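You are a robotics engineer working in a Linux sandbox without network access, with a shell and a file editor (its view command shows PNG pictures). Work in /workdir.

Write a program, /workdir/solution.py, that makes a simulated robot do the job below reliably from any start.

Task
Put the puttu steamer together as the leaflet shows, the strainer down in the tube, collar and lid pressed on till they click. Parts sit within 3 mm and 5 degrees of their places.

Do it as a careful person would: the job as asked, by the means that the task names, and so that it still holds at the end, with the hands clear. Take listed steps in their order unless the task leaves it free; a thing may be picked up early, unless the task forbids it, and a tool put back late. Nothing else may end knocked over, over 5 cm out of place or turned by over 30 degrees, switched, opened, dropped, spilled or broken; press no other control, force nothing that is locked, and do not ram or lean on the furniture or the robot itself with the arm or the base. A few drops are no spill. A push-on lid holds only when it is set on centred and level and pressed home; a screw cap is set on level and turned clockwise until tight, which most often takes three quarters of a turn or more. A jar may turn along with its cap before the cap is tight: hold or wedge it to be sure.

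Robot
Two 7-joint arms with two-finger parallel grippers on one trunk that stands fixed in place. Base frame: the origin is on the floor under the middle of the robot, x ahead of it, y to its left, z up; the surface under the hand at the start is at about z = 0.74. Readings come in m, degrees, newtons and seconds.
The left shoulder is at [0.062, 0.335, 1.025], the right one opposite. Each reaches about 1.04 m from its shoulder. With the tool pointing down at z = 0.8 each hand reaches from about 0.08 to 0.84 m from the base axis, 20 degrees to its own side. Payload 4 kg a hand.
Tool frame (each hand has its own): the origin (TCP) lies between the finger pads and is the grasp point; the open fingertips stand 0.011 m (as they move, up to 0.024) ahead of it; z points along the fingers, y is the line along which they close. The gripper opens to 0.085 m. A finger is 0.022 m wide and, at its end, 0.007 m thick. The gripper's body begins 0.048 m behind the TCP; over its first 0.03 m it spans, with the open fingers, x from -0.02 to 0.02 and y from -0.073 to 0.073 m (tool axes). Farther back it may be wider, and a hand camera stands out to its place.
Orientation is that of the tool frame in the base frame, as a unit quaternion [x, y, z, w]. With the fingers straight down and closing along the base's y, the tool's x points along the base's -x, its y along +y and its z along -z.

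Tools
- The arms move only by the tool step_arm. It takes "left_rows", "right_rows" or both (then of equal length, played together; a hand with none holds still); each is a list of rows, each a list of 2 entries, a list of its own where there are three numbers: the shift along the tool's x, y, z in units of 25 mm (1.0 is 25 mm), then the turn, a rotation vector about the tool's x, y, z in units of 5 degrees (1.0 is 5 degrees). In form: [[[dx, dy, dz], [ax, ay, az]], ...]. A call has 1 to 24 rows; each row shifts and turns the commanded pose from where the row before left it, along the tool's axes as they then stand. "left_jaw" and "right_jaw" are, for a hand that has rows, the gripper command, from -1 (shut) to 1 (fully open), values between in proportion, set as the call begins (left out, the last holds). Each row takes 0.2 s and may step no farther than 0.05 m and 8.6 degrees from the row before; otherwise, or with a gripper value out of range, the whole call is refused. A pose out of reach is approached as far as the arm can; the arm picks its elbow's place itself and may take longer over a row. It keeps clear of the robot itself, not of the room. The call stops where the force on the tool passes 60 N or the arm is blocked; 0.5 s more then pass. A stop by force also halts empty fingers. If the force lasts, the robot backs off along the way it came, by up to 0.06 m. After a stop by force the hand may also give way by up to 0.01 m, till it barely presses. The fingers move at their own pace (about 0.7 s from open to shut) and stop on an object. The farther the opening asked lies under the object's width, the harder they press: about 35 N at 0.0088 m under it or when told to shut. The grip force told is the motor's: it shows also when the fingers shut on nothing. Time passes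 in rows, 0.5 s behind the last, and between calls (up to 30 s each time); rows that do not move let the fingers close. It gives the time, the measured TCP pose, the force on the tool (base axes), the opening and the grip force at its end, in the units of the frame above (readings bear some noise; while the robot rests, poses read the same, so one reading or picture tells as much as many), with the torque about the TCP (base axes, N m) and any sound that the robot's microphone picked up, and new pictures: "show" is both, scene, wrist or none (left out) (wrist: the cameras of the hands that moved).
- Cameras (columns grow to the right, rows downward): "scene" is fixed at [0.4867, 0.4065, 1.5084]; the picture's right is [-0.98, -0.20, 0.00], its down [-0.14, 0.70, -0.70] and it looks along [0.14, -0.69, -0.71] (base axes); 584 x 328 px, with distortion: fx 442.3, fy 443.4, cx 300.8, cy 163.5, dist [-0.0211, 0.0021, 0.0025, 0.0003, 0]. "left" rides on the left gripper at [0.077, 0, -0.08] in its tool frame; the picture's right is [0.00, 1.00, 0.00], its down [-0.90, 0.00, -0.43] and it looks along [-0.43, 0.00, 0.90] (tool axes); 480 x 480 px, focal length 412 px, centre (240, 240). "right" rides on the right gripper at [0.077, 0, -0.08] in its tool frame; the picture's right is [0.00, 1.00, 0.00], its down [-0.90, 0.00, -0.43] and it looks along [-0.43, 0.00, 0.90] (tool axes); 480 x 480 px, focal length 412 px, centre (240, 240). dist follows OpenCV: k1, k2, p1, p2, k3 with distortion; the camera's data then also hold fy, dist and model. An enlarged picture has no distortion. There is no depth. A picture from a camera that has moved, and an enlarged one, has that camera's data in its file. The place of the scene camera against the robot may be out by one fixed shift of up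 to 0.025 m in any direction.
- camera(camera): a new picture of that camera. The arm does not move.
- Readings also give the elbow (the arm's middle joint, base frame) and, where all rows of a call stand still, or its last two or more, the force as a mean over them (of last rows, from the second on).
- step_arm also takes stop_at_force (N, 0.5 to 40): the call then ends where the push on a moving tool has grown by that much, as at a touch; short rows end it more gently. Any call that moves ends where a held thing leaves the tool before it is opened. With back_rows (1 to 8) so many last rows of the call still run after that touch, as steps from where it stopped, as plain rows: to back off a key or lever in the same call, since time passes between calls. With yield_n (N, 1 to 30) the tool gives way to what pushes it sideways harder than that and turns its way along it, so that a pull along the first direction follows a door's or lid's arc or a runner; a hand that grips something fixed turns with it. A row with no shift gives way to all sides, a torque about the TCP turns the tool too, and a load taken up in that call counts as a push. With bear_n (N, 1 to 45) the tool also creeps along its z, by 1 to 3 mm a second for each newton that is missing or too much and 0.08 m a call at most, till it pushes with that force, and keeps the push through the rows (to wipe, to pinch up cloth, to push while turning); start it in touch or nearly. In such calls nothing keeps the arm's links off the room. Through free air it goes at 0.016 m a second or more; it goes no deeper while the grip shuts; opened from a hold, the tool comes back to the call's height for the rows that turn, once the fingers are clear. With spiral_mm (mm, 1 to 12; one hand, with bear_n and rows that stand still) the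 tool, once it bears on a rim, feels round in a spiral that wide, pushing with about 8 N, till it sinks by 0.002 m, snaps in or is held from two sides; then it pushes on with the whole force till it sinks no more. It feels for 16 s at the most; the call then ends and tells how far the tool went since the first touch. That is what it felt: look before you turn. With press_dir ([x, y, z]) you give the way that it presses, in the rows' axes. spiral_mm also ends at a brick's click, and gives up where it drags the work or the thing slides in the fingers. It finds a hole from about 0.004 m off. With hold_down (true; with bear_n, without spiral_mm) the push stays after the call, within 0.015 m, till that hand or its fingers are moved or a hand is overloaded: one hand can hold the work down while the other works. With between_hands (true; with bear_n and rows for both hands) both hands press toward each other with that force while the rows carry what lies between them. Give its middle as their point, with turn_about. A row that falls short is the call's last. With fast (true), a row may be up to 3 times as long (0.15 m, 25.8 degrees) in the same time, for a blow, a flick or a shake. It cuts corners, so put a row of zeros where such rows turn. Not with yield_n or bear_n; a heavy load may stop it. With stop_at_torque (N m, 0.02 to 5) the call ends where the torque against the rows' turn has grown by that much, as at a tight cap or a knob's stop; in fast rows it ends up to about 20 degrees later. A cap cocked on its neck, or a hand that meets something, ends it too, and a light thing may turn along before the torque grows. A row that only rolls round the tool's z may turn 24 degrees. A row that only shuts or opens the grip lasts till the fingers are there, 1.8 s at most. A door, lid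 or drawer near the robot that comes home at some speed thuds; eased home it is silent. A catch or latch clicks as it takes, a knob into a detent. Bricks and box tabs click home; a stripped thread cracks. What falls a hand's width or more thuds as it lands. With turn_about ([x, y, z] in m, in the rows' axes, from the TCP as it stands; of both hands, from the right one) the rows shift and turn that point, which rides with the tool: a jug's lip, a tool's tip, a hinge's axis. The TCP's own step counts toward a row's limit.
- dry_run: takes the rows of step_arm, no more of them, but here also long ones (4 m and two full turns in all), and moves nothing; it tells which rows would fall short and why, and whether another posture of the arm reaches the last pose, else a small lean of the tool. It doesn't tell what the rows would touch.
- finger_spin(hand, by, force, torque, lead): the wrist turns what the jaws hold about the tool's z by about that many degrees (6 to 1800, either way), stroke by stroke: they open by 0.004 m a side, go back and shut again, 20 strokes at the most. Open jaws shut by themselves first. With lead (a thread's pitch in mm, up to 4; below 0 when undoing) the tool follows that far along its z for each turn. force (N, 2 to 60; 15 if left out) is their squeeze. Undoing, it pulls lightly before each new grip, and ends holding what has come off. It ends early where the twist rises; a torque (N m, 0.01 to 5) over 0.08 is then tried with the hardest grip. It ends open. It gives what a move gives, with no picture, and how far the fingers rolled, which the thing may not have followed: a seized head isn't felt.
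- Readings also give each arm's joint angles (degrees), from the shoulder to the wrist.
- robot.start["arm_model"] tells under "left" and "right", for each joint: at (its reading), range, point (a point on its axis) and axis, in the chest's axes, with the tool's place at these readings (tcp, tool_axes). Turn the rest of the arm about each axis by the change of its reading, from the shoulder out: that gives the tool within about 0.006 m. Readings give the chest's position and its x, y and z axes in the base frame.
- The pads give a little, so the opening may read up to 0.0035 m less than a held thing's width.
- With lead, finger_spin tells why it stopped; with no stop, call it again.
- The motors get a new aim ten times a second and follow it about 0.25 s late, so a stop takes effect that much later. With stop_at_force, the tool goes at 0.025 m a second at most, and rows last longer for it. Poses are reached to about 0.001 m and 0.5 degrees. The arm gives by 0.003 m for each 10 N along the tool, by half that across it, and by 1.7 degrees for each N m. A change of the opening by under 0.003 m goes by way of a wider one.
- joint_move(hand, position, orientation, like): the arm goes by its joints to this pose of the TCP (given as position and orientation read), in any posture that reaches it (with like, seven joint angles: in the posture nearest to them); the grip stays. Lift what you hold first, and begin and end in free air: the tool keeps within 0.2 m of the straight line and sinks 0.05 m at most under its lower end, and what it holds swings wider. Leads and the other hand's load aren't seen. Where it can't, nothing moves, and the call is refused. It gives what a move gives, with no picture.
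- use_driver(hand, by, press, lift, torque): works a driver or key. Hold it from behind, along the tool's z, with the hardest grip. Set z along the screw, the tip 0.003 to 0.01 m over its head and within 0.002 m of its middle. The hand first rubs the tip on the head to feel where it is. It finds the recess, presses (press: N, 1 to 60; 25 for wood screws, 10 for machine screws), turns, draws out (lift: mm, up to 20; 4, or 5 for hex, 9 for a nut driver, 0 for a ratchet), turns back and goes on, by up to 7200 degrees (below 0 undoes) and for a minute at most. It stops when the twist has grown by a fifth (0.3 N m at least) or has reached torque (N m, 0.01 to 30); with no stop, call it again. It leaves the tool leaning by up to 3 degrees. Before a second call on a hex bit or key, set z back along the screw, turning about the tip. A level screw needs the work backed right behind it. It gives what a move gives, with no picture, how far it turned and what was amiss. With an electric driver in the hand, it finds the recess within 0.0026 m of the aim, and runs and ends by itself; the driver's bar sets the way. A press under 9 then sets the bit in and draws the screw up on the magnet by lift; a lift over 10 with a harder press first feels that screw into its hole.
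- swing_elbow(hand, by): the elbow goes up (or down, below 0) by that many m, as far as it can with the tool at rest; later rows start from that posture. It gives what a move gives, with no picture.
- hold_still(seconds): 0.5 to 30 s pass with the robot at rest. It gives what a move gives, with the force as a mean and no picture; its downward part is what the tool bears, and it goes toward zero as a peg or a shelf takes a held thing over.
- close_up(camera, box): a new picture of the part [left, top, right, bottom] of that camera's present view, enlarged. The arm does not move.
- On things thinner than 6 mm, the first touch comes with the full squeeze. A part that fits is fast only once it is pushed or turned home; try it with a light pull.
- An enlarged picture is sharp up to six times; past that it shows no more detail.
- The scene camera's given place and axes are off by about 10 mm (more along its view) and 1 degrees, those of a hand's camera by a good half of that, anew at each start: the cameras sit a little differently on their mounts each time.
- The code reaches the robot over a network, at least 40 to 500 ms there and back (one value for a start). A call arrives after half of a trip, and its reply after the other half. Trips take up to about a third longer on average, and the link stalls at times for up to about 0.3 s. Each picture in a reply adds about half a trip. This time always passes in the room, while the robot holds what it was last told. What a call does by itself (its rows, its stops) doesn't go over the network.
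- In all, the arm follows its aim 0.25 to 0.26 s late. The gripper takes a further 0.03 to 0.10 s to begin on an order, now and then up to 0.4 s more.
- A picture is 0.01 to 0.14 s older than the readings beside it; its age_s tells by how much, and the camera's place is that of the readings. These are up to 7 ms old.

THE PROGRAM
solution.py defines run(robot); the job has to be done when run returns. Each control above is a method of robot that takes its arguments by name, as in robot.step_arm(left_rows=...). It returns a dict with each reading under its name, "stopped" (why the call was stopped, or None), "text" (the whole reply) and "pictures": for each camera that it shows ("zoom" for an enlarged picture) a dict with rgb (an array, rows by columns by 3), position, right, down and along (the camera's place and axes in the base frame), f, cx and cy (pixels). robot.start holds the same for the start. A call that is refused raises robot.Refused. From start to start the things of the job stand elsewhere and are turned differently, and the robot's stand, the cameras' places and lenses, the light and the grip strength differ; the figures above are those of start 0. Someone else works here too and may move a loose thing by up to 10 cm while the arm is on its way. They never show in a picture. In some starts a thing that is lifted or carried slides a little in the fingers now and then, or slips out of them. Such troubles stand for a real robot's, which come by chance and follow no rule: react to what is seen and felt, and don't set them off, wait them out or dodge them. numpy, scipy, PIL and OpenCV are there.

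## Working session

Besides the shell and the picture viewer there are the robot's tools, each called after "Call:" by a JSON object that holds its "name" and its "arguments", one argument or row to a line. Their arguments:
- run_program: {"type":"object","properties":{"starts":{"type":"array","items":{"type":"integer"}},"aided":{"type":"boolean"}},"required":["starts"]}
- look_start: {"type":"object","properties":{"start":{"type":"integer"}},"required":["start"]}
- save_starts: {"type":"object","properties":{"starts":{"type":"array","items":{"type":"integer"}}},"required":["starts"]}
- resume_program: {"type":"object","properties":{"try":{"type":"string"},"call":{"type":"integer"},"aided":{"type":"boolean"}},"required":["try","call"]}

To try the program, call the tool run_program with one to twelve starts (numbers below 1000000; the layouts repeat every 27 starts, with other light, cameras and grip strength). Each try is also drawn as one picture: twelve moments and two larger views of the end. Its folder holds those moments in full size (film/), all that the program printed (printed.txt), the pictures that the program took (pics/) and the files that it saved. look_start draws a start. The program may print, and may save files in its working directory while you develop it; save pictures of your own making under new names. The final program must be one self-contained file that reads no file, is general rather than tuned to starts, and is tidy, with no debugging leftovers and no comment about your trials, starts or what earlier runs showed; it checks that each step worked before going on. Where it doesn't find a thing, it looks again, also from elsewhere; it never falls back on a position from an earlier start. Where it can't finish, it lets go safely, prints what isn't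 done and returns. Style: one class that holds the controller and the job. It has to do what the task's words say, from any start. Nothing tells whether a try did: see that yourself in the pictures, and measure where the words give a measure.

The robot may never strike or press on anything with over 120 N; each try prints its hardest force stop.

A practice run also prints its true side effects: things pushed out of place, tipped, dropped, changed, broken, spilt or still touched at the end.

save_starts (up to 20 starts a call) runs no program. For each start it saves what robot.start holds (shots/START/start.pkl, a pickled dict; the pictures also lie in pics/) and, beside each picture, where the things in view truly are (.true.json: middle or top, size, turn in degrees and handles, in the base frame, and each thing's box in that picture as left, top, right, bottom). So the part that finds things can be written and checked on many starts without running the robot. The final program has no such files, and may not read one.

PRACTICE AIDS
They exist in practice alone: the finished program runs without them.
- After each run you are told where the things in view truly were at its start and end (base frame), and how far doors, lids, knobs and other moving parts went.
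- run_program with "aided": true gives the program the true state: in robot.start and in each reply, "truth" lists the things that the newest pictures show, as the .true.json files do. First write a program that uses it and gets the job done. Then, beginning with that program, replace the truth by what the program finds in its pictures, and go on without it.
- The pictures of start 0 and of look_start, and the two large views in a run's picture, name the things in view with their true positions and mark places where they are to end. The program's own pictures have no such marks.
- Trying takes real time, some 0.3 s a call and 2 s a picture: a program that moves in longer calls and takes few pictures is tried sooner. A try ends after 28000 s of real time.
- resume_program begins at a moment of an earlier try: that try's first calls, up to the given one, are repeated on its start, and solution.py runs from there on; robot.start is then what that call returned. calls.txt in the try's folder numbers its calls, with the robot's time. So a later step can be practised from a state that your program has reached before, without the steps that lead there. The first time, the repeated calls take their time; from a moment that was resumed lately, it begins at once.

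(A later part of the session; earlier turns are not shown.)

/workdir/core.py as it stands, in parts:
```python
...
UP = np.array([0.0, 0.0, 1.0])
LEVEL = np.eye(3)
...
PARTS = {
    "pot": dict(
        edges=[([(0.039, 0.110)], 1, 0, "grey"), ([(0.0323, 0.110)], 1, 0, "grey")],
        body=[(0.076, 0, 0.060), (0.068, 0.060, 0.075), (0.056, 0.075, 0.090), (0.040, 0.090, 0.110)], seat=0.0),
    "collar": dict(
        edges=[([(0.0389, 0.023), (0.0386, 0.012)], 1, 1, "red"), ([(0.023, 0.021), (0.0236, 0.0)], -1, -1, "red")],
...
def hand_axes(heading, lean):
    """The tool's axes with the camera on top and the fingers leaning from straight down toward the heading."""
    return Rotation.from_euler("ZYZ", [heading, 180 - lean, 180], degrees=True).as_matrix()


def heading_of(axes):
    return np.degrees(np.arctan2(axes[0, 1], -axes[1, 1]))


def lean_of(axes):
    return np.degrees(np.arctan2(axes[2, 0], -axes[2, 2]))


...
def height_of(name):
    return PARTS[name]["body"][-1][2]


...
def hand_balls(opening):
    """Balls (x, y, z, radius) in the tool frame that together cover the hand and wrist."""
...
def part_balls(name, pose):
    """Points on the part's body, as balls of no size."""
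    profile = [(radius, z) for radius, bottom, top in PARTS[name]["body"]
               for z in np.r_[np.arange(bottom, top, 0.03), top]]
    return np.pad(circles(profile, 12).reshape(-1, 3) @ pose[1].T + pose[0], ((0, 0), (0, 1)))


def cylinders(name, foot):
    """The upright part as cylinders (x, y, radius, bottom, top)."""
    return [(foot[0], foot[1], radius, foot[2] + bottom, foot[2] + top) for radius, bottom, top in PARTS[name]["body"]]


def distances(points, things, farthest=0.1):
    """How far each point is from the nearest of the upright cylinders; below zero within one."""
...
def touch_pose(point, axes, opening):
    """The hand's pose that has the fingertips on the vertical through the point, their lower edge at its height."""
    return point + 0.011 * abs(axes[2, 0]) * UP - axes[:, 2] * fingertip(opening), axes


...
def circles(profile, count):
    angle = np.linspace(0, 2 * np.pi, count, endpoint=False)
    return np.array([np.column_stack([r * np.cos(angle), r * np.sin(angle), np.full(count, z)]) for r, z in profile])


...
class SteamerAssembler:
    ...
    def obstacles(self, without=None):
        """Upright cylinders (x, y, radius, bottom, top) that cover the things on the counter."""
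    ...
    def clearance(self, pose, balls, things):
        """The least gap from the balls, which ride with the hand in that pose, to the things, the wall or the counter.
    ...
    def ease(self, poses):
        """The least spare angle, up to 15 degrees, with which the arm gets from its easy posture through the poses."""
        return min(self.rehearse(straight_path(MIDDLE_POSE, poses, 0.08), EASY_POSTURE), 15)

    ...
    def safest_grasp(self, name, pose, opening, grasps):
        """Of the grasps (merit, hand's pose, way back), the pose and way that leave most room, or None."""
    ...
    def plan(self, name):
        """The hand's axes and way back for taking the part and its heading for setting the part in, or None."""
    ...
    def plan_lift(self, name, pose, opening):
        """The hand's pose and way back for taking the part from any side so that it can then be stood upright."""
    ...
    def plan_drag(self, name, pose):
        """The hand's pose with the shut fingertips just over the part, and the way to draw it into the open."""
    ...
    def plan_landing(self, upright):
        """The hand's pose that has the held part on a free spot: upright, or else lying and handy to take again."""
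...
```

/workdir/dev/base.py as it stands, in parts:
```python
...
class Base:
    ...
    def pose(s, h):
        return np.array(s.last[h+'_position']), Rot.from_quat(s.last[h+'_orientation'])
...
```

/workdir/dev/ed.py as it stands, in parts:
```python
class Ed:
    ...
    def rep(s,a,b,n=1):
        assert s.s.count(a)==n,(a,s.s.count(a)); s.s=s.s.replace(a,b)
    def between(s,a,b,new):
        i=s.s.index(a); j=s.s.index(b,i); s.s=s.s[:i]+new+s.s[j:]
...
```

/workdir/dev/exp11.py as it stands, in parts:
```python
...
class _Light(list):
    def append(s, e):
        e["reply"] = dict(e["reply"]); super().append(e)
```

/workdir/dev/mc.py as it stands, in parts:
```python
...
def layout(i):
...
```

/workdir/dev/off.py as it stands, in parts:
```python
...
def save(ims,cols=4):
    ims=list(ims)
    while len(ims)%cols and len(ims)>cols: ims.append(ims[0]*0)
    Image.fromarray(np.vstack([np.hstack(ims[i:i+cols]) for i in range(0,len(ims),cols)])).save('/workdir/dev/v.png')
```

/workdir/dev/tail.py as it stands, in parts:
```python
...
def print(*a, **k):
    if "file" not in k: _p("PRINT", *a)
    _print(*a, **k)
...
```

```bash
cd /workdir; cat dev/tail.py; cat mk.sh mkx.sh; cat dev/ed.py; sed -n 1,80p dev/mc.py; ls dev
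```

```text
# ======== development logging (not part of the final program) ========
import pickle as _pickle, time as _time, traceback as _tb, functools as _ft
_LOG, _TRUE, _OUT = [], {}, open("dev.txt", "w")
_KEYS = {"steamer pot": "pot", "steamer tube": "tube", "strainer": "strainer", "rubber collar": "collar", "steamer lid": "lid"}
np.set_printoptions(precision=1, suppress=True, linewidth=200)
def _p(*a):
    print(*a, file=_OUT, flush=True)
def _truth(r):
    for t in r.get("truth") or []:
        for k, n in _KEYS.items():
            if t["name"].endswith(k): _TRUE[n] = dict(t, t=r.get("t"))
def _cmp(name, pose):
    t = _TRUE.get(name)
    s = f"foot {pose[0] * 1000} tilt {tilt_of(pose[1]):.1f}"
    if not t: return s
    c = np.array(t["centre"], float)
    if name == "pot": c -= Rotation.from_euler("z", t["yaw"], degrees=True).apply([0.018, 0.0385, 0])
    return s + f" | err {(pose[0] + pose[1][:, 2] * height_of(name) / 2 - c) * 1000} tt {t['tilt']}"
_STD = ("t", "stopped", "text", "pictures", "truth", "chest position", "chest axes", "right joints allow a turn about the tool's z of", "left joints allow a turn about the tool's z of")
class _Spy:
    def __init__(s, robot): s._r = robot; s.start = robot.start; s.Refused = robot.Refused; s.n = 0; _truth(robot.start); _LOG.append(dict(tag="start", reply=dict(robot.start), truth=dict(_TRUE), pic=robot.start["pictures"].get("right")))
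    def __getattr__(s, name):
        def f(**k):
            r = getattr(s._r, name)(**k); s.n += 1; _truth(r)
            _LOG.append(dict(tag=f"{name[:4]}", args=k, reply=dict(r), truth=dict(_TRUE), pic=next(iter(r["pictures"].values()), None)))
            kk = " ".join(f"{a.replace('right_', '').replace('stop_at_force', 'saf')}={len(b) if a.endswith('rows') else np.round(b, 2).tolist() if isinstance(b, (list, float)) else b}" for a, b in k.items() if a not in ("hand", "show", "like", "orientation"))
            extra = [l[:150] for l in r["text"].split("\n") if l and not l.startswith(("left_", "right_", "t:", "chest", "truth", "right joints allow", "left joints allow", "stops so far", "stopped"))]
            if "right_position" in r:
                st = r["stopped"] or ""
                st = "touch" + st[14:17] if "changed by as much" in st else st[:170]
                _p(f"[{s.n}] t={r['t']} {name.replace('step_arm', '')} {kk} p={np.array(r['right_position']) * 1000} F={np.array(r['right_force'])} w={r['right_width'] * 1000:.1f}", "STOP " + st if st else "", *extra)
            return r
        return f
def _wrap(name, after):
    if not hasattr(SteamerAssembler, name): return
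    g = getattr(SteamerAssembler, name)
    def h(self, *a, **k):
        t0 = _time.process_time(); r = g(self, *a, **k)
        _p("    ", name, after(self, r, *a), f"({_time.process_time() - t0:.1f}s)" if _time.process_time() - t0 > 1 else ""); return r
    setattr(SteamerAssembler, name, h)
_last = {}
_fit0 = fit
def fit(*a, **k):
    r = _fit0(*a, **k); _last[r["name"]] = r; return r
_wrap("survey", lambda s, r: f"mount {s.mount_error[:3] * 1000} {np.degrees(s.mount_error[3:]).round(2).tolist()} counter {s.counter:.4f} wall {s.wall:.3f} handle {np.degrees(np.arctan2(s.handle[1], s.handle[0])):.0f}\n" + "\n".join(f"        {n} " + _cmp(n, (p, LEVEL)) for n, p in s.places.items()))
_wrap("plan", lambda s, r, n, *a: f"{n} heading NONE lean NONE" if r is None else f"{n} heading {heading_of(r[0]):.0f} lean {180 - tilt_of(r[0]):.0f} slant {np.degrees(np.arccos(r[1][2])):.0f} set {r[2]:.0f}")
_wrap("locate", lambda s, r, n, *a: f"{n} None" if r == np.inf else f"{n} off {r * 1000:.1f} " + _cmp(n, (s.places[n], LEVEL)))
_m = lambda n: f" m {(_last[n]['merits'] * 100).astype(int)} sh {(_last[n]['shown'] * 100).astype(int)}"
_wrap("check_hold", lambda s, r, *a: f"{s.in_hand[0] * 1000} " + _cmp(s.held, s.held_pose()) + _m(s.held))
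_wrap("travel", lambda s, r, *a: f"q={np.round(s.now['right_joint angles'])} elbow y {s.now['right_elbow'][1]}")
_wrap("inspect", lambda s, r, n: f"{n} " + ("None" if r is None else f"d={r[0] * 1000} tilt {r[1]:.1f} " + _cmp(n, (s.places[n], LEVEL))) + f" clicks {s.clicks}" + _m(n))
_wrap("lower_in", lambda s, r, n: f"{n} short {r * 1000:.1f}")
_wrap("press_on", lambda s, r, n, *f: f"{n} force {max(f)}")
_wrap("holds_fast", lambda s, r, n: f"{n} {r}")
_wrap("upward_force", lambda s, r: f"{r}")
_wrap("route", lambda s, r, *a: "None" if r is None else " ".join(str(np.round(w[0] * 1000).astype(int)) for w in r))
_wrap("search_steamer", lambda s, r, n: f"{n} " + _cmp(n, (s.places[n], LEVEL)))
_wrap("search_counter", lambda s, r, n: f"{n} yaw {np.degrees(r[3]):.0f} clutter {len(s.clutter)} " + _cmp(n, pose_of(n, r)))
_hl = lambda a: f"heading {heading_of(a):.0f} lean {np.degrees(np.arctan2(a[2, 0], -a[2, 2])):.0f}"
_wrap("plan_lift", lambda s, r, n, *a: "None" if r is None else f"{n} {r[0][0] * 1000} {_hl(r[0][1])} back {r[1]}")
_wrap("plan_drag", lambda s, r, n, *a: "None" if r is None else f"{n} tip {(r[0][0] + r[0][1][:, 2] * 0.024) * 1000} {_hl(r[0][1])} pull {r[1]}")
_wrap("plan_landing", lambda s, r, *a: "None" if r is None else f"{r[0] * 1000} {_hl(r[1])} tilt {tilt_of(r[1] @ s.in_hand[1]):.0f}")
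_bs0 = best_state
def best_state(*a):
    r = _bs0(*a); _p("     best_state", a[1], len(a[0]), len(a[2]), r[0][:3] * 1000, np.degrees(r[0][3:]), f"{r[1]:.2f}"); return r
_print = print
def print(*a, **k):
    if "file" not in k: _p("PRINT", *a)
    _print(*a, **k)
_self = []
_wrap("get_ready", lambda s, r: _self.append(s))
#EXTRA#
_run0 = run
def run(robot):
    try:
        _run0(_Spy(robot))
    except Exception:
        _p(_tb.format_exc()); _print(_tb.format_exc()[-60:])

    finally:
        _p("END", {n: (t["centre"], t["tilt"]) for n, t in _TRUE.items()})
        _pickle.dump(_LOG, open("log.pkl", "wb"))
#!/bin/bash
cd /workdir; cat core.py dev/tail.py > solution.py; python3 -m py_compile solution.py
#!/bin/bash
cd /workdir; python3 - "$1" <<'EOT'
import sys
open('solution.py','w').write(open('core.py').read()+open('dev/tail.py').read().replace('#EXTRA#',open(sys.argv[1]).read()))
EOT
python3 -m py_compile solution.py
class Ed:
    def __init__(s,f='/workdir/core.py'): s.f=f; s.s=open(f).read()
    def rep(s,a,b,n=1):
        assert s.s.count(a)==n,(a,s.s.count(a)); s.s=s.s.replace(a,b)
    def between(s,a,b,new):
        i=s.s.index(a); j=s.s.index(b,i); s.s=s.s[:i]+new+s.s[j:]
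    def save(s): open(s.f,'w').write(s.s)
from off import *
import time,json,pickle,sys,collections
class Kin(SteamerAssembler):
    def hand(s): return s.pose
    def follow(s,poses):
        q=np.array(s.now['right_joint angles'],float)
        for position,axes in poses:
            for _ in range(15):
                p,a,pv,h=s.forward(q); e=np.r_[position-p,.3*cv2.Rodrigues(axes@a.T)[0].ravel()]
                if e@e<1e-6: break
                J=np.r_[np.cross(h,p-pv).T,.3*h.T]; q=q+np.degrees(J.T@np.linalg.solve(J@J.T+1e-4*np.eye(6),e))
        s.now['right_joint angles']=q; s.pose=poses[-1]
    def move(s,*goals,**k):
        s.follow(straight_path(s.pose,goals,.04))
        if 'right_jaw' in k: s.now['right_width']=(k['right_jaw']+1)/2*.085
    def take_easy_posture(s):
        s.now['right_joint angles']=np.array(EASY_POSTURE,float); s.follow([MIDDLE_POSE]); s.resets+=1
    def call(s,*a,**k): pass
def layout(i):
    r=Rb(); r.start=dict(pickle.load(open(f'/workdir/shots/{i}/start.pkl','rb'))); s=Kin(r); th={}
    for c in ['scene','left','right']:
        for t in json.load(open(f'/workdir/shots/{i}/pics/000_{c}.true.json'))['things']: th[t['name']]=t
    for k,n in {"steamer pot": "pot", "steamer tube": "tube", "strainer": "strainer", "rubber collar": "collar", "steamer lid": "lid"}.items():
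        t=[t for m,t in th.items() if m.endswith(k)]
        if not t: continue
        t=t[0]; c=np.array(t['centre']); c[2]=.74
        if n=='pot': c-=turn(np.radians(t['yaw'])*UP)@(.018,.0385,0); s.handle=turn(np.radians(t['yaw']+55)*UP)[:,0]
        s.places[n]=c
    st=[t for m,t in th.items() if m.endswith('ball stem')]
    s.wall=(st[0]['centre'][1] if st else .068)-.568+.012
    s.resets=0; s.take_easy_posture(); s.resets=0
    return s
def trial(seed):
    g=np.random.default_rng(seed); i=seed%27; s=layout(i)
    if len(s.places)<5: return None
    n=STEPS[g.integers(4)]; moved=n if g.random()<.8 else 'pot'
    for k in STEPS[:STEPS.index(n)]: s.done.append(k); s.places[k]=s.seat_of(k)
    home=s.places[moved].copy()
    for _ in range(200):
        a=g.uniform(0,6.283); p=home+g.uniform(.05,.1)*np.array([np.cos(a),np.sin(a),0]); s.put_at(moved,p)
        if moved=='pot':
            stack=['pot']+s.done; things=s.obstacles(); free=[k for k in s.places if k not in stack]
            gap=min(distances(part_balls(k,(s.places[k],LEVEL))[:,:3],s.obstacles(without=k)).min() for k in free)
        else: gap=distances(part_balls(n,(s.places[n],LEVEL))[:,:3],s.obstacles(without=n)).min()
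        if gap>.02 and p[1]-max(PARTS[moved]['body'])[0]>s.wall+.02 and p[1]<s.wall+.53: break
    else: return None
    t0=time.process_time(); stage='start'
    try:
        if s.done: s.hover(s.done[-1],s.places[s.done[-1]])
        else: s.move(*[(np.array(p),hand_axes(h,l)) for p,h,l in LOOKOUTS[:4+seed%8]])
        s.resets=0
        stage='plan'; pl=s.plan(n)
        if pl is None: raise Setback('no direct grasp')
        axes,back,h=pl; d=f'h{heading_of(axes):.0f} l{lean_of(axes):.0f} s{np.degrees(np.arccos(back[2])):.0f}'
        stage='to '+d; s.travel(grasp_pose(n,s.places[n]+.085*back,axes),PARTS[n]['opening'])
        s.move(grasp_pose(n,s.places[n],axes)); s.held=n; s.now['right_width']=PARTS[n]['width']; s.hold_at((s.places[n],LEVEL)); s.shift(.05*back)
        stage='carry '+d; ax=s.hand_pose_for(0,h)[1]; s.travel(s.hand_pose_for(s.stand_off(n,ax),h))
        s.move(s.hand_pose_for(s.mouth_of(n)),s.hand_pose_for(s.seat_of(n))); s.held=None; s.places[n]=s.seat_of(n); s.shift(.06*UP)
        stage='hover'; s.hover(n,s.seat_of(n))
        if n=='lid': stage='press'; s.press_on('lid',3); stage='withdraw'; s.withdraw()
        res='ok'
    except Setback as e: res=f'FAIL {stage}: {str(e)[:20]}'
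    return dict(seed=seed,n=n,moved=moved,res=res,t=time.process_time()-t0,gap=gap,p=p,pot=s.places['pot'],resets=s.resets,wall=s.wall)
if __name__=='__main__':
    seeds=range(*map(int,sys.argv[1:4])) if sys.argv[1]!='l' else map(int,sys.argv[2:]); C=collections.Counter(); T=[]
    for seed in seeds:
        r=trial(seed)
        if not r: continue
        C[r['res'].split()[0]]+=1; T.append(r['t']); C['resets']+=r['resets']>0
        if r['res']!='ok' or sys.argv[1]=='l': print(seed,r['n'],r['moved'],r['res'],r['p'][:2],'pot',r['pot'][:2],f"gap {r['gap']:.3f} wall {r['wall']:.2f} {r['t']:.0f}s",flush=True)
    print(dict(C),f'time mean {np.mean(T):.1f} max {max(T):.1f}')
a.txt
b.txt
base.py
c.txt
calls.pkl
core_014.py
core_017.py
core_019a.py
core_023.py
core_pre_tidy.py
core_v026.py
core_v031.py
core_v033.py
core_v040a.py
core_v040b.py
core_v042.py
core_v043.py
core_v048.py
d.txt
dsum.py
e1.py
e2.py
e3.py
e60.py
e61.py
e62.py
e63.py
ed.py
elb0.py
elb1.py
elb2.pkl
elb2.py
elb3.py
exp1.py
exp10.py
exp11.py
exp2.py
exp3.py
exp4.py
exp5.py
exp6.py
exp7.py
exp8.py
exp9.py
falls.py
handle.py
kin.py
lying.py
m.png
mc.py
mcp.py
mcw.py
meas.py
mont.py
motion.py
off.py
ov.txt
ov0.png
ov1.png
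ov2.png
overview.py
replay.py
replay_lib.py
seg.sh
show.py
side.py
slides.py
starts.pkl
sum.py
t1.py
t10.py
t11.py
t12.py
t13.py
t14.py
t15.py
t16.py
t17.py
t18.py
t19.py
t2.py
t20.py
t21.py
t22.py
t23.py
t24.py
t25.py
t26.py
t27.py
t28.py
t29.py
t3.py
t30.py
t31.py
t32.py
t33.py
t34.py
t35.py
t36.py
t37.py
t38.py
t39.py
t4.py
t40.py
t41.py
t42.py
t43.py
t44.py
t45.py
t46.py
t47.py
t48.py
t49.py
t5.py
t50.py
t51.py
t52.py
t53.py
t54.py
t55.py
t56.py
t57.py
t58.py
t59.py
t6.py
t60.py
t61.py
t62.py
t7.py
t8.py
t9.py
tab.py
tail.py
tr.py
v.png
vis.py
```

```bash
cd /workdir; sed -n 1,50p runs/048_start177/calls.txt | cut -c1-170; grep -n "plan\|drag" runs/048_start177/dev.txt | head -40 | cut -c1-220
```

```text
1 3.0 s step_arm
2 5.5 s step_arm
3 7.9 s step_arm
4 10.4 s step_arm
5 11.6 s step_arm
6 20.4 s joint_move
7 22.4 s step_arm
8 24.9 s step_arm
9 26.4 s step_arm
10 29.0 s step_arm
11 31.4 s step_arm
12 34.1 s step_arm
13 35.7 s step_arm
14 42.1 s step_arm
15 43.7 s step_arm
16 51.5 s step_arm
17 53.1 s step_arm
18 61.6 s step_arm
19 63.2 s step_arm
20 73.6 s step_arm
21 76.1 s step_arm
22 77.9 s step_arm
23 79.7 s step_arm
24 82.7 s step_arm
25 90.0 s step_arm
26 92.5 s step_arm
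27 97.3 s step_arm
28 99.0 s step_arm
29 104.3 s step_arm
30 106.9 s step_arm
31 109.4 s step_arm
32 111.8 s step_arm
33 112.9 s joint_move
34 114.9 s step_arm
35 117.5 s step_arm
36 119.1 s step_arm
37 121.7 s step_arm
38 124.1 s step_arm
39 126.7 s step_arm
40 128.3 s step_arm
41 131.1 s step_arm
42 132.8 s step_arm
43 136.1 s step_arm
44 138.4 s step_arm
45 141.0 s step_arm
46 142.4 s step_arm
47 145.7 s step_arm
48 147.9 s step_arm
49 150.4 s step_arm
50 152.0 s step_arm
48:     plan collar heading 0 lean 10 slant 0 set 18 
57:     plan collar heading 0 lean 10 slant 0 set 18 
62:     plan collar heading NONE lean NONE 
63:     plan_lift None (1.6s)
64:     plan_drag collar tip [ 680.  -290.   771.7] heading 60 lean 15 pull [-0.9 -0.4  0. ] (1.0s)
133:     plan collar heading NONE lean NONE 
134:     plan_lift None (3.7s)
135:     plan_drag collar tip [ 680.  -290.   771.7] heading 60 lean 15 pull [-0.9 -0.4  0. ] (2.3s)
205:     plan collar heading NONE lean NONE 
206:     plan_lift None (3.7s)
207:     plan_drag collar tip [ 670.  -290.   771.7] heading 30 lean 15 pull [-0.4 -0.9  0. ] (2.7s)
277:     plan collar heading NONE lean NONE 
278:     plan_lift None (3.5s)
279:     plan_drag collar tip [ 670.  -290.   771.7] heading 30 lean 15 pull [-0.4 -0.9  0. ] (2.3s)
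355:     plan collar heading NONE lean NONE 
356:     plan_lift None (3.5s)
357:     plan_drag collar tip [ 680.  -290.   771.7] heading 60 lean 15 pull [-0.9 -0.4  0. ] (2.1s)
427:     plan collar heading NONE lean NONE 
428:     plan_lift None (3.5s)
429:     plan_drag collar tip [ 670.  -290.   771.7] heading 30 lean 15 pull [-0.4 -0.9  0. ] (2.1s)
499:     plan collar heading NONE lean NONE 
500:     plan_lift None (3.6s)
501:     plan_drag collar tip [ 680.  -290.   771.7] heading 60 lean 15 pull [-0.9 -0.4  0. ] (2.1s)
571:     plan collar heading NONE lean NONE 
572:     plan_lift None (3.7s)
573:     plan_drag collar tip [ 670.  -290.   771.7] heading 30 lean 15 pull [-0.4 -0.9  0. ] (2.3s)
643:     plan collar heading NONE lean NONE 
644:     plan_lift None (3.6s)
645:     plan_drag collar tip [ 670.  -290.   771.7] heading 30 lean 15 pull [-0.4 -0.9  0. ] (2.4s)
715:     plan collar heading NONE lean NONE 
716:     plan_lift collar [ 688.3 -274.   763.2] heading 25 lean 55 back [-0.7 -0.3  0.6] (3.7s)
791:     plan collar heading NONE lean NONE 
792:     plan_lift None (3.6s)
793:     plan_drag collar tip [ 670.  -290.   771.7] heading 30 lean 15 pull [-0.4 -0.9  0. ] (2.7s)
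863:     plan collar heading NONE lean NONE 
864:     plan_lift collar [ 689.  -273.3  763.4] heading 45 lean 30 back [-0.4 -0.4  0.9] (3.5s)
879:     plan_landing [ 598.9 -346.6  761.6] heading -15 lean 30 tilt 0 (1.1s)
891:     plan collar heading 0 lean 10 slant 0 set 18 (1.1s)
935:     plan tube heading 0 lean 10 slant 0 set 18 
966:     plan strainer heading 0 lean 10 slant 0 set 18 
```

```bash
cd /workdir; sed -n 40,82p runs/048_start177/dev.txt | cut -c1-230; cat dev/exp9.py; cat dev/exp11.py | head -40
```

```text
[19] t=63.2  rows=4 jaw=1.0 p=[ 661.5   82.6 1058.1] F=[0.5 0.3 0.1] w=85.4 
     travel q=[ 54.  38.  36.  66. -29.  48.  12.] elbow y -0.1239 
     survey mount [-0.8  3.7 -9.6] [-0.02, -0.23, -0.36] counter 0.7399 wall -0.488 handle -35
        pot foot [ 562.2 -162.6  739.9] tilt 0.0
        collar foot [ 668.7 -358.7  739.9] tilt 0.0
        tube foot [631.  -24.3 739.9] tilt 0.0
        strainer foot [398.4 -36.4 739.9] tilt 0.0
        lid foot [ 439.3 -397.   739.9] tilt 0.0 (22.5s)
     plan collar heading 0 lean 10 slant 0 set 18 
     route [ 662   82 1057] [ 665 -138 1057] [ 668 -359 1057] [ 668 -359  852] 
[20] t=73.6  rows=8 jaw=1.0 p=[ 662.7 -175.2 1059.5] F=[ 0.1  0.6 -0.2] w=85.4 
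[21] t=76.1  rows=8 jaw=1.0 p=[ 665.7 -357.9  958.3] F=[ 0.2 -0.6 -0.6] w=85.4 
[22] t=77.9  rows=5 jaw=1.0 p=[ 667.5 -358.9  860. ] F=[ 0.3 -0.7 -0.1] w=85.4 
     travel q=[ 17.  47.  38.  80. -36.  55.  29.] elbow y -0.2417 
     locate collar off 0.3 foot [ 669.  -358.6  739.8] tilt 0.0 
[23] t=79.7  rows=4 p=[ 665.9 -359.9  790.9] F=[ 1.6 -1.  -0.2] w=85.4 
     locate collar None 
     plan collar heading 0 lean 10 slant 0 set 18 
     route [ 666 -360  852] [ 667 -359  852] [ 668 -359  852] [ 668 -359  852] 
[24] t=82.7  rows=7 jaw=1.0 p=[ 668.9 -358.7  851.8] F=[-0.8 -0.3 -1. ] w=85.4 
     travel q=[ 17.  48.  38.  80. -36.  53.  29.] elbow y -0.2431 
     locate collar off 95.4 foot [ 692.8 -266.2  739.9] tilt 0.0 
     plan collar heading NONE lean NONE 
     plan_lift None (1.6s)
     plan_drag collar tip [ 680.  -290.   771.7] heading 60 lean 15 pull [-0.9 -0.4  0. ] (1.0s)
     route [ 669 -359  851] [ 634 -344  851] [ 598 -328  851] [ 598 -328  795] 
[25] t=90.0  rows=8 jaw=-1.0 p=[ 607.  -331.9  850.3] F=[ 0.1  0.1 -0.7] w=0.4 
[26] t=92.5  rows=5 jaw=-1.0 p=[ 598.4 -326.5  796.4] F=[ 0.7  0.3 -0.3] w=0.4 
     travel q=[  1.  44.  14.  94. -36.  43.  96.] elbow y -0.335 
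[27] t=97.3  rows=19 saf=3 p=[ 676.1 -296.4  795.3] F=[-0.9 -0.7 -0.4] w=0.4 
[28] t=99.0  rows=8 saf=2 p=[ 676.4 -296.6  789.7] F=[1.  0.5 2. ] w=0.4 STOP touch 4 
[29] t=104.3  rows=22 bear_n=3 press_dir=[-0.26, -0.0, 0.97] p=[ 598.3 -330.3  765.8] F=[-0.6  1.8  2.1] w=0.4 
[30] t=106.9  rows=9 p=[ 598.  -330.3  836.6] F=[0.2 1.4 0.1] w=0.4 
     route [ 598 -331 1100] [ 549 -290 1100] [ 500 -250 1100] [ 500 -250 1100] 
[31] t=109.4  rows=8 p=[ 583.6 -320.3 1100.5] F=[ 0.4 -0.2 -0.4] w=0.4 
[32] t=111.8  rows=8 p=[ 498.9 -249.  1100.2] F=[-0.1  0.4  0. ] w=0.4 
[33] t=112.9 joint_move position=[0.5, -0.25, 1.1] p=[ 500.6 -249.9 1100. ] F=[ 0.1 -0.1 -0.5] w=0.4 
     route [ 501 -250 1100] [ 500 -265 1100] [ 500 -280 1100] [ 500 -280 1100] 
     route [ 501 -250 1100] [ 500 -265 1100] [ 500 -280 1100] [ 500 -280 1100] 
[34] t=114.9  rows=6 jaw=1.0 p=[ 498.9 -277.4 1102.3] F=[ 0.3 -0.3  0.3] w=85.3 
     travel q=[42.  7. 40. 92. -4. 68. -2.] elbow y -0.2931 
     route [ 499 -277 1101] [ 529 -179 1101] [ 560  -80 1101] [ 560  -80 1100] 
     route [ 499 -277 1101] [ 529 -179 1101] [ 560  -80 1101] [ 560  -80 1100] 
_take0, _put = SteamerAssembler.take, set()
def _take(s, name):
    if name in ("strainer", "lid") and name not in _put:
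        _put.add(name)
        w = PARTS[name]["across"][0]; op = min(w + 0.024, FULL_OPENING); src = s.places[name]
        x = s.places["pot"][0] + (0.104 if name == "lid" else -0.13)
        target = np.array([x, s.wall - 0.012 + max(PARTS[name]["body"])[0] + 0.007, s.counter])
        g, b = s.plan_lift(name, (target, LEVEL), op)
        Rs = [turn(np.radians(h) * UP) for h in range(0, 360, 15)]
        c = s.safest_grasp(name, (src, LEVEL), op, [(0, (src + R @ (g[0] - target), R @ g[1]), k) for R in Rs for k in (UP, -(R @ g[1])[:, 2])])
        if c:
            g0, b0 = c
            s.travel((g0[0] + 0.085 * b0, g0[1]), op)
            if not s.move(g0, step=0.005, stop_at_force=3) and s.grip(name, (src, LEVEL), w, 0.7 * w):
                s.shift(0.07 * b0, step=0.01)
                s.travel((g[0] + 0.05 * b, g[1])); s.move((g[0] - 0.002 * UP, g[1]), step=0.004, stop_at_force=2)
                s.held = None; s.set_fingers(op); s.shift(0.085 * b, step=0.015)
                _p("DROP at wall", name, target * 1000); s.places.pop(name)
            else: s.shift(0.085 * b0)
    return _take0(s, name)
SteamerAssembler.take = _take
_rng = np.random.default_rng()
_left = dict(collar=int(_rng.random() < 0.5), tube=int(_rng.random() < 0.3), strainer=1, lid=3)
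_st = dict(on=False, budget=0)
ATTEMPTS = 12
_call0, _take0, _lower0 = SteamerAssembler.call, SteamerAssembler.take, SteamerAssembler.lower_in
def _take(s, name):
    _st["on"] = False
    r = _take0(s, name)
    _st.update(on=_left[name] > 0, budget=int(_rng.integers(1, 28)))
    return r
def _lower(s, name):
    if _st["on"]:
        _st["budget"] = 1
    return _lower0(s, name)
def _call(s, control, **k):
    if _st["on"] and s.held and control == "step_arm":
        rows = k["right_rows"]
        if len(rows) < _st["budget"]:
            _st["budget"] -= len(rows)
        else:
            _st["on"] = False; _left[s.held] -= 1
            _call0(s, control, **dict(k, right_rows=rows[:_st["budget"]], show="none"))
            _p("DROP", s.held, s.held_pose()[0] * 1000, "pot", s.places["pot"] * 1000)
            _call0(s, control, right_rows=[STILL] * 2, right_jaw=jaw_for(s.grip_width + 0.014))
            _call0(s, control, right_rows=[STILL] * 3, right_jaw=-1)
            return _call0(s, control, **dict(k, right_rows=rows[_st["budget"]:] or [STILL]))
    return _call0(s, control, **k)
SteamerAssembler.call, SteamerAssembler.take, SteamerAssembler.lower_in = _call, _take, _lower
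_seen = []
def print(*a, **k):
    if "file" in k: return _print(*a, **k)
    _p("PRINT", *a); t = str(a[0])
    if "slipped" not in t:
        _print(t[:110]); _seen.append(t)
        if _seen.count(t) > 1: raise SystemError("stuck")
class _Light(list):
    def append(s, e):
        e["reply"] = dict(e["reply"]); super().append(e)
```

```bash
cd /workdir/dev; cat > e64.py <<'EOT'
from ed import Ed
e=Ed()
e.rep('''        within = part_balls(name, (pose[0], pose[1] * (0.7, 0.7, 1)))
''','''        within = np.vstack([part_balls(name, (pose[0], pose[1] * (share, share, 1))) for share in (0.2, 0.7)])
''')
e.rep('''merit = -500 * np.linalg.norm(spot - middle[:2]) - 0.04 * abs(heading)''','''merit = -1500 * np.linalg.norm(spot - middle[:2]) - 0.04 * abs(heading)''')
e.save()
EOT
python3 e64.py; cat off.py | head -20; cat > t63.py <<'EOT'
from mc import *
s=layout(177%27)
print(s.places, s.wall, np.degrees(np.arctan2(*s.handle[1::-1])))
h=s.handle; n=np.cross(UP,h)
for out in (0.135,0.15,0.17,0.19):
  for side in (-0.025,0,0.012,0.03):
    p=s.places['pot']+out*h+side*n; s.places['collar']=p
    t0=time.process_time()
    if s.plan('collar') is not None: print(out,side,'direct'); continue
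    if s.plan_lift('collar',(p,LEVEL),0.085) is not None: print(out,side,'lift'); continue
    r=s.plan_drag('collar',(p,LEVEL))
    print(out,side,None if r is None else f"tip {((r[0][0]+r[0][1][:,2]*0.024-p)*1000).round()} h {heading_of(r[0][1]):.0f} l {lean_of(r[0][1]):.0f} pull {r[1].round(1)}",f'{time.process_time()-t0:.0f}s',flush=True)
EOT
OMP_NUM_THREADS=1 timeout 500 python3 t63.py
```

```text
import sys,pickle,importlib.util,numpy as np,cv2
from PIL import Image
sys.path.insert(0,'/workdir')
import os
if os.environ.get('CORE'): sys.modules['core']=__import__(os.environ['CORE'])
import core
from core import *
np.set_printoptions(precision=2,suppress=True,linewidth=170)
class Rb: pass
def load(run):
    L=pickle.load(open(f'/workdir/runs/{run}/log.pkl','rb')); r=Rb(); r.start=L[0]['reply']; s=SteamerAssembler(r)
    return L,s
def view(s,L,i):
    s.now=L[i]['reply']; s.view=s.make_view(L[i]['reply']['pictures']['right']); return s.view
def surveyed(run):
    L,s=load(run); idx=[i for i,l in enumerate(L) if i and l['pic'] is not None][:4]
    V=[view(s,L,i) for i in idx]; G={n:s.best_group(V,n) for n in PARTS}; s.sighted={n:g for n,g in G.items() if g}; s.places=s.calibrate(); s.handle,s.wall=s.find_handle(V),s.find_wall(V)
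    return L,s
def draw(v,fits=(),k=2,gamma=0.75):
    im=(255*(v['rgb']/255).clip(0,1)**gamma).astype(np.uint8); im[v['free']==0]//=np.array([1,1,2],np.uint8)
{'pot': array([ 0.56, -0.16,  0.74]), 'tube': array([ 0.63, -0.02,  0.74]), 'strainer': array([ 0.4 , -0.04,  0.74]), 'collar': array([ 0.67, -0.36,  0.74]), 'lid': array([ 0.44, -0.4 ,  0.74])} -0.48799999999999993 -35.0
0.135 -0.025 tip [ 0. -9. 32.] h 45 l 15 pull [-0.4 -0.9  0. ] 3s
0.135 0 tip [ -4. -10.  34.] h 45 l 30 pull [-0.9 -0.4  0. ] 3s
0.135 0.012 tip [ 9. 21. 32.] h -105 l 15 pull [0. 1. 0.] 5s
0.135 0.03 tip [-1.  6. 32.] h -105 l 15 pull [0. 1. 0.] 5s
0.15 -0.025 direct
0.15 0 tip [ -6. -11.  34.] h 45 l 30 pull [-0.9 -0.4  0. ] 3s
0.15 0.012 None 8s
0.15 0.03 tip [ 6.  4. 32.] h -90 l 15 pull [0. 1. 0.] 6s
0.17 -0.025 direct
0.17 0 tip [-13. -19.  34.] h 15 l 30 pull [ 0.4 -0.9  0. ] 6s
0.17 0.012 tip [ 0. 11. 37.] h -75 l 45 pull [ 0.9 -0.4  0. ] 9s
0.17 0.03 tip [10.  6. 34.] h -75 l 30 pull [0. 1. 0.] 7s
0.19 -0.025 direct
0.19 0 tip [ -9. -18.  32.] h 45 l 15 pull [ 0.7 -0.7  0. ] 7s
0.19 0.012 tip [-16. -28.  32.] h 75 l 15 pull [1. 0. 0.] 14s
0.19 0.03 tip [ 4.  7. 37.] h -60 l 45 pull [1. 0. 0.] 11s
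```

```bash
cd /workdir/dev; cat > t64.py <<'EOT'
from mc import *
s=layout(177%27)
h=s.handle; n=np.cross(UP,h)
p=np.array([0.6928,-0.2662,0.74]); s.places['collar']=p
things=s.obstacles(without='collar'); balls=hand_balls(0)
for lean in (15,30,45,60):
  out=[]
  for hd in range(-135,136,15):
    low,high=(touch_pose(np.r_[p[:2],z],hand_axes(hd,lean),0) for z in (0.75,0.769))
    g=min(s.clearance(at,balls,things) for at in (low,high))
    if g>0.001: out.append(f"{hd}:{g*1000:.0f}/{s.ease([(high[0]+0.05*UP,high[1]),high]):.0f}")
  print(lean,*out)
r=s.plan_drag('collar',(p,LEVEL))
print(f"tip {((r[0][0]+r[0][1][:,2]*0.024-p)*1000).round()} h {heading_of(r[0][1]):.0f} l {lean_of(r[0][1]):.0f} pull {r[1].round(1)}")
EOT
OMP_NUM_THREADS=1 timeout 500 python3 t64.py
```

```text
15
30 45:5/12 60:6/4 75:4/0 90:1/0
45 15:2/0 30:9/0 45:15/0 135:3/0
60 -135:9/0 -120:6/0 15:7/0 30:17/0
tip [-13. -24.  37.] h 15 l 45 pull [-0.7 -0.7  0. ]
```

```bash
cd /workdir/dev; cat > e65.py <<'EOT'
from ed import Ed
e=Ed()
e.rep('''        within = np.vstack([part_balls(name, (pose[0], pose[1] * (share, share, 1))) for share in (0.2, 0.7)])
        spots = np.unique(within[:, :2].round(2), axis=0)
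''','''        within = np.vstack([part_balls(name, (pose[0], pose[1] * (share, share, 1))) for share in (0, 0.2, 0.7)])
        spots = middle[:2] + np.unique((within[:, :2] - middle[:2]).round(2), axis=0)
''')
e.save()
EOT
python3 e65.py; OMP_NUM_THREADS=1 timeout 500 python3 t64.py;  OMP_NUM_THREADS=1 timeout 500 python3 t63.py
```

```text
15
30 45:5/12 60:6/4 75:4/0 90:1/0
45 15:2/0 30:9/0 45:15/0 135:3/0
60 -135:9/0 -120:6/0 15:7/0 30:17/0
tip [-10. -20.  32.] h 45 l 15 pull [-0.7 -0.7  0. ]
{'pot': array([ 0.56, -0.16,  0.74]), 'tube': array([ 0.63, -0.02,  0.74]), 'strainer': array([ 0.4 , -0.04,  0.74]), 'collar': array([ 0.67, -0.36,  0.74]), 'lid': array([ 0.44, -0.4 ,  0.74])} -0.48799999999999993 -35.0
0.135 -0.025 tip [ 0.  0. 32.] h 45 l 15 pull [-0.4 -0.9  0. ] 3s
0.135 0 tip [  0. -10.  34.] h 45 l 30 pull [-0.9 -0.4  0. ] 3s
0.135 0.012 tip [10. 20. 32.] h -105 l 15 pull [0. 1. 0.] 5s
0.135 0.03 tip [ 0.  0. 32.] h -105 l 15 pull [0. 1. 0.] 5s
0.15 -0.025 direct
0.15 0 tip [  0. -10.  34.] h 45 l 30 pull [-0.9 -0.4  0. ] 3s
0.15 0.012 None 7s
0.15 0.03 tip [ 0. 10. 32.] h -90 l 15 pull [0. 1. 0.] 6s
0.17 -0.025 direct
0.17 0 tip [-20. -10.  32.] h 45 l 15 pull [ 0.4 -0.9  0. ] 5s
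0.17 0.012 tip [20. 10. 37.] h -75 l 45 pull [ 0.7 -0.7  0. ] 9s
0.17 0.03 tip [ 0. 10. 32.] h -90 l 15 pull [0. 1. 0.] 7s
0.19 -0.025 direct
0.19 0 tip [  0. -30.  34.] h 15 l 30 pull [ 0.7 -0.7  0. ] 6s
0.19 0.012 tip [  0. -30.  32.] h 60 l 15 pull [1. 0. 0.] 13s
0.19 0.03 tip [ 0. 10. 34.] h -75 l 30 pull [0. 1. 0.] 11s
```

```bash
cd /workdir/dev; sed -i 's/merit = -1500 \* np.linalg.norm(spot/merit = -4000 * np.linalg.norm(spot/' ../core.py; OMP_NUM_THREADS=1 timeout 500 python3 t64.py | tail -1;  OMP_NUM_THREADS=1 timeout 500 python3 t63.py
```

```text
tip [  0. -20.  32.] h 45 l 15 pull [-0.7 -0.7  0. ]
{'pot': array([ 0.56, -0.16,  0.74]), 'tube': array([ 0.63, -0.02,  0.74]), 'strainer': array([ 0.4 , -0.04,  0.74]), 'collar': array([ 0.67, -0.36,  0.74]), 'lid': array([ 0.44, -0.4 ,  0.74])} -0.48799999999999993 -35.0
0.135 -0.025 tip [ 0.  0. 32.] h 45 l 15 pull [-0.4 -0.9  0. ] 3s
0.135 0 tip [  0. -10.  34.] h 45 l 30 pull [-0.9 -0.4  0. ] 3s
0.135 0.012 tip [ 0. 10. 32.] h -120 l 15 pull [0. 1. 0.] 4s
0.135 0.03 tip [ 0.  0. 32.] h -105 l 15 pull [0. 1. 0.] 4s
0.15 -0.025 direct
0.15 0 tip [  0. -10.  34.] h 45 l 30 pull [-0.9 -0.4  0. ] 3s
0.15 0.012 None 7s
0.15 0.03 tip [ 0.  0. 32.] h -105 l 15 pull [0. 1. 0.] 5s
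0.17 -0.025 direct
0.17 0 tip [-20. -10.  32.] h 45 l 15 pull [ 0.4 -0.9  0. ] 6s
0.17 0.012 tip [20. 10. 37.] h -75 l 45 pull [ 0.7 -0.7  0. ] 10s
0.17 0.03 tip [ 0. 10. 32.] h -90 l 15 pull [0. 1. 0.] 7s
0.19 -0.025 direct
0.19 0 tip [  0. -30.  34.] h 15 l 30 pull [ 0.7 -0.7  0. ] 7s
0.19 0.012 tip [  0. -30.  32.] h 60 l 15 pull [1. 0. 0.] 14s
0.19 0.03 tip [ 0. 10. 34.] h -75 l 30 pull [0. 1. 0.] 9s
```

```bash
cd /workdir/dev; cp core_v048.py ../core.py; cat > e66.py <<'EOT'
from ed import Ed
e=Ed()
e.between('    def plan_drag(','    def plan_landing(','''    def plan_drag(self, name, pose):
        """The hand's pose with the shut fingertips just higher than the part, and the way to sweep it into the open.

        They push a standing part from behind if there is room for that; else they draw the part along by its top.
        """
        things, balls, drags = self.obstacles(without=name), hand_balls(0), []
        middle = np.r_[(pose[0] + pose[1][:, 2] * height_of(name) / 2)[:2], self.counter]
        top, pulls = part_balls(name, pose)[:, 2].max(), circles([(1, 0)], 16)[0]
        ends = middle + 0.075 * UP + 0.07 * pulls
        room = np.minimum(distances(ends, things), ends[:, 1] - self.wall)
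        within, open_ways = part_balls(name, (pose[0], pose[1] * (0.7, 0.7, 1))), np.argsort(-room)[:8]
        starts = [(-500 * np.linalg.norm(spot - middle[:2]), spot, open_ways[::2], things)
                  for spot in np.unique(within[:, :2].round(2), axis=0)]
        if abs(pose[1][2, 2]) > 0.99:
            behind, with_part = max(PARTS[name]["body"])[0] + 0.018, np.r_[things, cylinders(name, middle)]
            starts += [(60, (middle - behind * pulls[i])[:2], [i], with_part) for i in open_ways]
        for (merit, spot, ways, near), heading, lean in product(starts, range(-135, 136, 15), range(0, 61, 15)):
            low, high = (touch_pose(np.r_[spot, z], hand_axes(heading, lean), 0)
                         for z in (self.counter + 0.01, top + 0.005))
            if all(self.clearance(at, balls, near) > 0.001 for at in (low, high)):
                drags += [(merit + 500 * room[i] - 0.04 * abs(heading), high, pulls[i]) for i in ways]
        return self.safest_grasp(name, pose, 0, drags)

''')
e.rep('''"""Draws a part that the fingers can't get round into the open, pressing lightly on its top."""''','''"""Sweeps a part that the fingers can't get round into the open, pressing down lightly."""''')
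e.save()
EOT
python3 e66.py; OMP_NUM_THREADS=1 timeout 500 python3 t64.py | tail -1;  OMP_NUM_THREADS=1 timeout 500 python3 t63.py
```

```text
tip [-13. -24.  37.] h 15 l 45 pull [-0.7 -0.7  0. ]
{'pot': array([ 0.56, -0.16,  0.74]), 'tube': array([ 0.63, -0.02,  0.74]), 'strainer': array([ 0.4 , -0.04,  0.74]), 'collar': array([ 0.67, -0.36,  0.74]), 'lid': array([ 0.44, -0.4 ,  0.74])} -0.48799999999999993 -35.0
0.135 -0.025 tip [  0. -19.  32.] h 30 l 15 pull [-0.4 -0.9  0. ] 3s
0.135 0 tip [-14. -20.  34.] h 45 l 30 pull [-0.9 -0.4  0. ] 3s
0.135 0.012 tip [ 9. 21. 32.] h -105 l 15 pull [0. 1. 0.] 5s
0.135 0.03 tip [19. 16. 34.] h -60 l 30 pull [0.7 0.7 0. ] 4s
0.15 -0.025 direct
0.15 0 tip [-26. -11.  34.] h 45 l 30 pull [-0.9 -0.4  0. ] 3s
0.15 0.012 None 7s
0.15 0.03 tip [-40.  40.  32.] h -120 l 15 pull [ 0.7 -0.7  0. ] 5s
0.17 -0.025 direct
0.17 0 tip [-13. -19.  34.] h 15 l 30 pull [ 0.4 -0.9  0. ] 5s
0.17 0.012 tip [ 0. 31. 34.] h -75 l 30 pull [ 0.9 -0.4  0. ] 9s
0.17 0.03 tip [-40.  40.  32.] h -105 l 15 pull [ 0.7 -0.7  0. ] 5s
0.19 -0.025 direct
0.19 0 tip [-19. -18.  34.] h 15 l 30 pull [ 0.7 -0.7  0. ] 6s
0.19 0.012 tip [-16. -28.  32.] h 75 l 15 pull [1. 0. 0.] 11s
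0.19 0.03 tip [24. 17. 37.] h -60 l 45 pull [ 0.9 -0.4  0. ] 10s
```

```bash
cd /workdir/dev; cat > t65.py <<'EOT'
from mc import *
def options(s,name,pose,kind,share):
    things, balls, drags = s.obstacles(without=name), hand_balls(0), []
    middle = np.r_[(pose[0] + pose[1][:, 2] * height_of(name) / 2)[:2], s.counter]
    top, pulls = part_balls(name, pose)[:, 2].max(), circles([(1, 0)], 16)[0]
    ends = middle + 0.075 * UP + 0.07 * pulls
    room = np.minimum(distances(ends, things), ends[:, 1] - s.wall)
    open_ways=np.argsort(-room)[:10]
    if kind=='hook': starts=[(-500*np.linalg.norm(o),middle[:2]+o[:2],open_ways,things) for o in np.r_[[0*UP],0.009*pulls[::2]]]
    else:
        behind, with_part = max(PARTS[name]["body"])[0] + 0.018, np.r_[things, cylinders(name, middle)]
        starts = [(60, (middle - behind * pulls[i])[:2], [i], with_part) for i in open_ways]
    for (merit, spot, ways, near), heading, lean in product(starts, range(-135, 136, 15), range(0, 61, 15)):
        low, high = (touch_pose(np.r_[spot, z], hand_axes(heading, lean), 0) for z in (s.counter + 0.01, top + 0.005))
        if all(s.clearance(at, balls, near) > 0.001 for at in (low, high)):
            drags += [(merit + 500 * room[i] - 0.04 * abs(heading), high, share*pulls[i]) for i in ways]
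    return s.safest_grasp(name, pose, 0, drags)
s=layout(177%27)
h=s.handle; n=np.cross(UP,h)
cases=[(0.166,-0.01)]+list(product((0.135,0.15,0.17,0.19),(-0.012,0,0.012,0.03)))
for out,side in cases:
    p=s.places['pot']+out*h+side*n; s.places['collar']=p
    if s.plan('collar') is not None: print(out,side,'direct'); continue
    t=[]
    for kind,share in (('hook',1),('hook',.5),('push',1),('push',.6)):
        r=options(s,'collar',(p,LEVEL),kind,share)
        t.append('-'.ljust(24) if r is None else f"{kind} h{heading_of(r[0][1]):.0f} l{lean_of(r[0][1]):.0f} to {np.degrees(np.arctan2(r[1][1],r[1][0])):.0f}".ljust(24))
    print(out,side,*t,flush=True)
EOT
OMP_NUM_THREADS=1 timeout 550 python3 t65.py
```

```text
0.166 -0.01 hook h30 l30 to -45      hook h30 l30 to -113     -                        push h30 l45 to 0       
0.135 -0.012 hook h45 l30 to -158     hook h45 l30 to -135     -                        push h30 l45 to 22      
0.135 0 hook h45 l30 to -158     hook h45 l30 to -135     -                        push h30 l45 to 22      
0.135 0.012 hook h-120 l15 to 90     hook h-90 l30 to 68      -                        push h-90 l30 to -113   
0.135 0.03 hook h-75 l30 to 68      hook h-75 l30 to 45      -                        push h-75 l30 to -135   
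0.15 -0.012 hook h45 l30 to -158     hook h45 l30 to -135     -                        push h30 l45 to 22      
0.15 0 hook h45 l30 to -158     hook h45 l30 to -135     -                        push h30 l45 to 22      
0.15 0.012 hook h-90 l30 to 90      hook h-90 l30 to 68      -                        push h-90 l30 to -90    
0.15 0.03 hook h-75 l30 to 68      hook h-75 l30 to 45      push h-120 l15 to -45    push h-120 l15 to -45   
0.17 -0.012 hook h0 l60 to -158      hook h30 l30 to -113     push h45 l30 to -23      push h30 l45 to 0       
0.17 0 -                        -                        -                        push h30 l45 to 0       
0.17 0.012 hook h-75 l45 to -23     hook h-75 l45 to 45      -                        push h-90 l30 to -90    
0.17 0.03 hook h-75 l30 to 90      hook h-75 l30 to 45      push h-105 l15 to -45    push h-90 l30 to -67    
0.19 -0.012 hook h75 l15 to -23      hook h105 l15 to -45     push h90 l15 to 0        push h45 l30 to -23     
0.19 0 hook h120 l15 to -135    hook h120 l15 to -90     -                        push h135 l15 to 45     
0.19 0.012 hook h-75 l45 to 90      hook h-75 l45 to -23     -                        push h-90 l30 to -90    
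0.19 0.03 hook h-75 l30 to 90      hook h-75 l45 to -23     -                        push h-90 l30 to -45    
```

```bash
cd /workdir/dev; cp core_v048.py ../core.py; cat > e66.py <<'EOT'
from ed import Ed
e=Ed()
e.between('    def plan_drag(','    def plan_landing(','''    def plan_drag(self, name, pose):
        """The hand's pose with the shut fingertips just higher than the part, and the way to sweep it into the open.

        They push a standing part from behind if there is room for that; else they draw the part along by its top.
        """
        things, balls, drags = self.obstacles(without=name), hand_balls(0), []
        middle = np.r_[(pose[0] + pose[1][:, 2] * height_of(name) / 2)[:2], self.counter]
        top, pulls = part_balls(name, pose)[:, 2].max(), circles([(1, 0)], 16)[0]
        ends = middle + 0.075 * UP + 0.07 * pulls
        room = np.minimum(distances(ends, things), ends[:, 1] - self.wall)
        ways = [(500 * room[i], pulls[i]) for i in np.argsort(-room)[:10]]
        within = part_balls(name, (pose[0], pose[1] * (0.7, 0.7, 1)))
        starts = [(-500 * np.linalg.norm(spot - middle[:2]), spot, ways[:8:2], things)
                  for spot in np.unique(within[:, :2].round(2), axis=0)]
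        if abs(pose[1][2, 2]) > 0.99:
            behind, with_part = max(PARTS[name]["body"])[0] + 0.018, np.r_[things, cylinders(name, middle)]
            starts += [(60, (middle - behind * pull)[:2], [(gain, 0.65 * pull)], with_part) for gain, pull in ways]
        for (merit, spot, sweeps, near), heading, lean in product(starts, range(-135, 136, 15), range(0, 61, 15)):
            low, high = (touch_pose(np.r_[spot, z], hand_axes(heading, lean), 0)
                         for z in (self.counter + 0.01, top + 0.005))
            if all(self.clearance(at, balls, near) > 0.001 for at in (low, high)):
                drags += [(merit + gain - 0.04 * abs(heading), high, pull) for gain, pull in sweeps]
        return self.safest_grasp(name, pose, 0, drags)

''')
e.rep('''"""Draws a part that the fingers can't get round into the open, pressing lightly on its top."""''','''"""Sweeps a part that the fingers can't get round into the open, pressing down lightly."""''')
e.save()
EOT
python3 e66.py; OMP_NUM_THREADS=1 timeout 500 python3 t64.py | tail -1;  OMP_NUM_THREADS=1 timeout 500 python3 t63.py; cd ..; ./mk.sh
```

```text
tip [-57.   0.  37.] h 30 l 45 pull [0.6 0.  0. ]
{'pot': array([ 0.56, -0.16,  0.74]), 'tube': array([ 0.63, -0.02,  0.74]), 'strainer': array([ 0.4 , -0.04,  0.74]), 'collar': array([ 0.67, -0.36,  0.74]), 'lid': array([ 0.44, -0.4 ,  0.74])} -0.48799999999999993 -35.0
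0.135 -0.025 tip [-40. -40.  32.] h 45 l 15 pull [0.5 0.5 0. ] 3s
0.135 0 tip [-14. -20.  34.] h 45 l 30 pull [-0.9 -0.4  0. ] 4s
0.135 0.012 tip [ 9. 21. 32.] h -105 l 15 pull [0. 1. 0.] 5s
0.135 0.03 tip [40. 40. 34.] h -75 l 30 pull [-0.5 -0.5  0. ] 4s
0.15 -0.025 direct
0.15 0 tip [-26. -11.  34.] h 45 l 30 pull [-0.9 -0.4  0. ] 4s
0.15 0.012 None 8s
0.15 0.03 tip [-40.  40.  32.] h -120 l 15 pull [ 0.5 -0.5  0. ] 5s
0.17 -0.025 direct
0.17 0 tip [-13. -19.  34.] h 15 l 30 pull [ 0.4 -0.9  0. ] 6s
0.17 0.012 tip [ 0. 31. 34.] h -75 l 30 pull [ 0.9 -0.4  0. ] 10s
0.17 0.03 tip [-22.  53.  34.] h -90 l 30 pull [ 0.2 -0.6  0. ] 6s
0.19 -0.025 direct
0.19 0 tip [-40. -40.  32.] h 120 l 15 pull [0.5 0.5 0. ] 5s
0.19 0.012 tip [-22. -53.  32.] h 135 l 15 pull [0.2 0.6 0. ] 6s
0.19 0.03 tip [-40.  40.  34.] h -90 l 30 pull [ 0.5 -0.5  0. ] 7s
```

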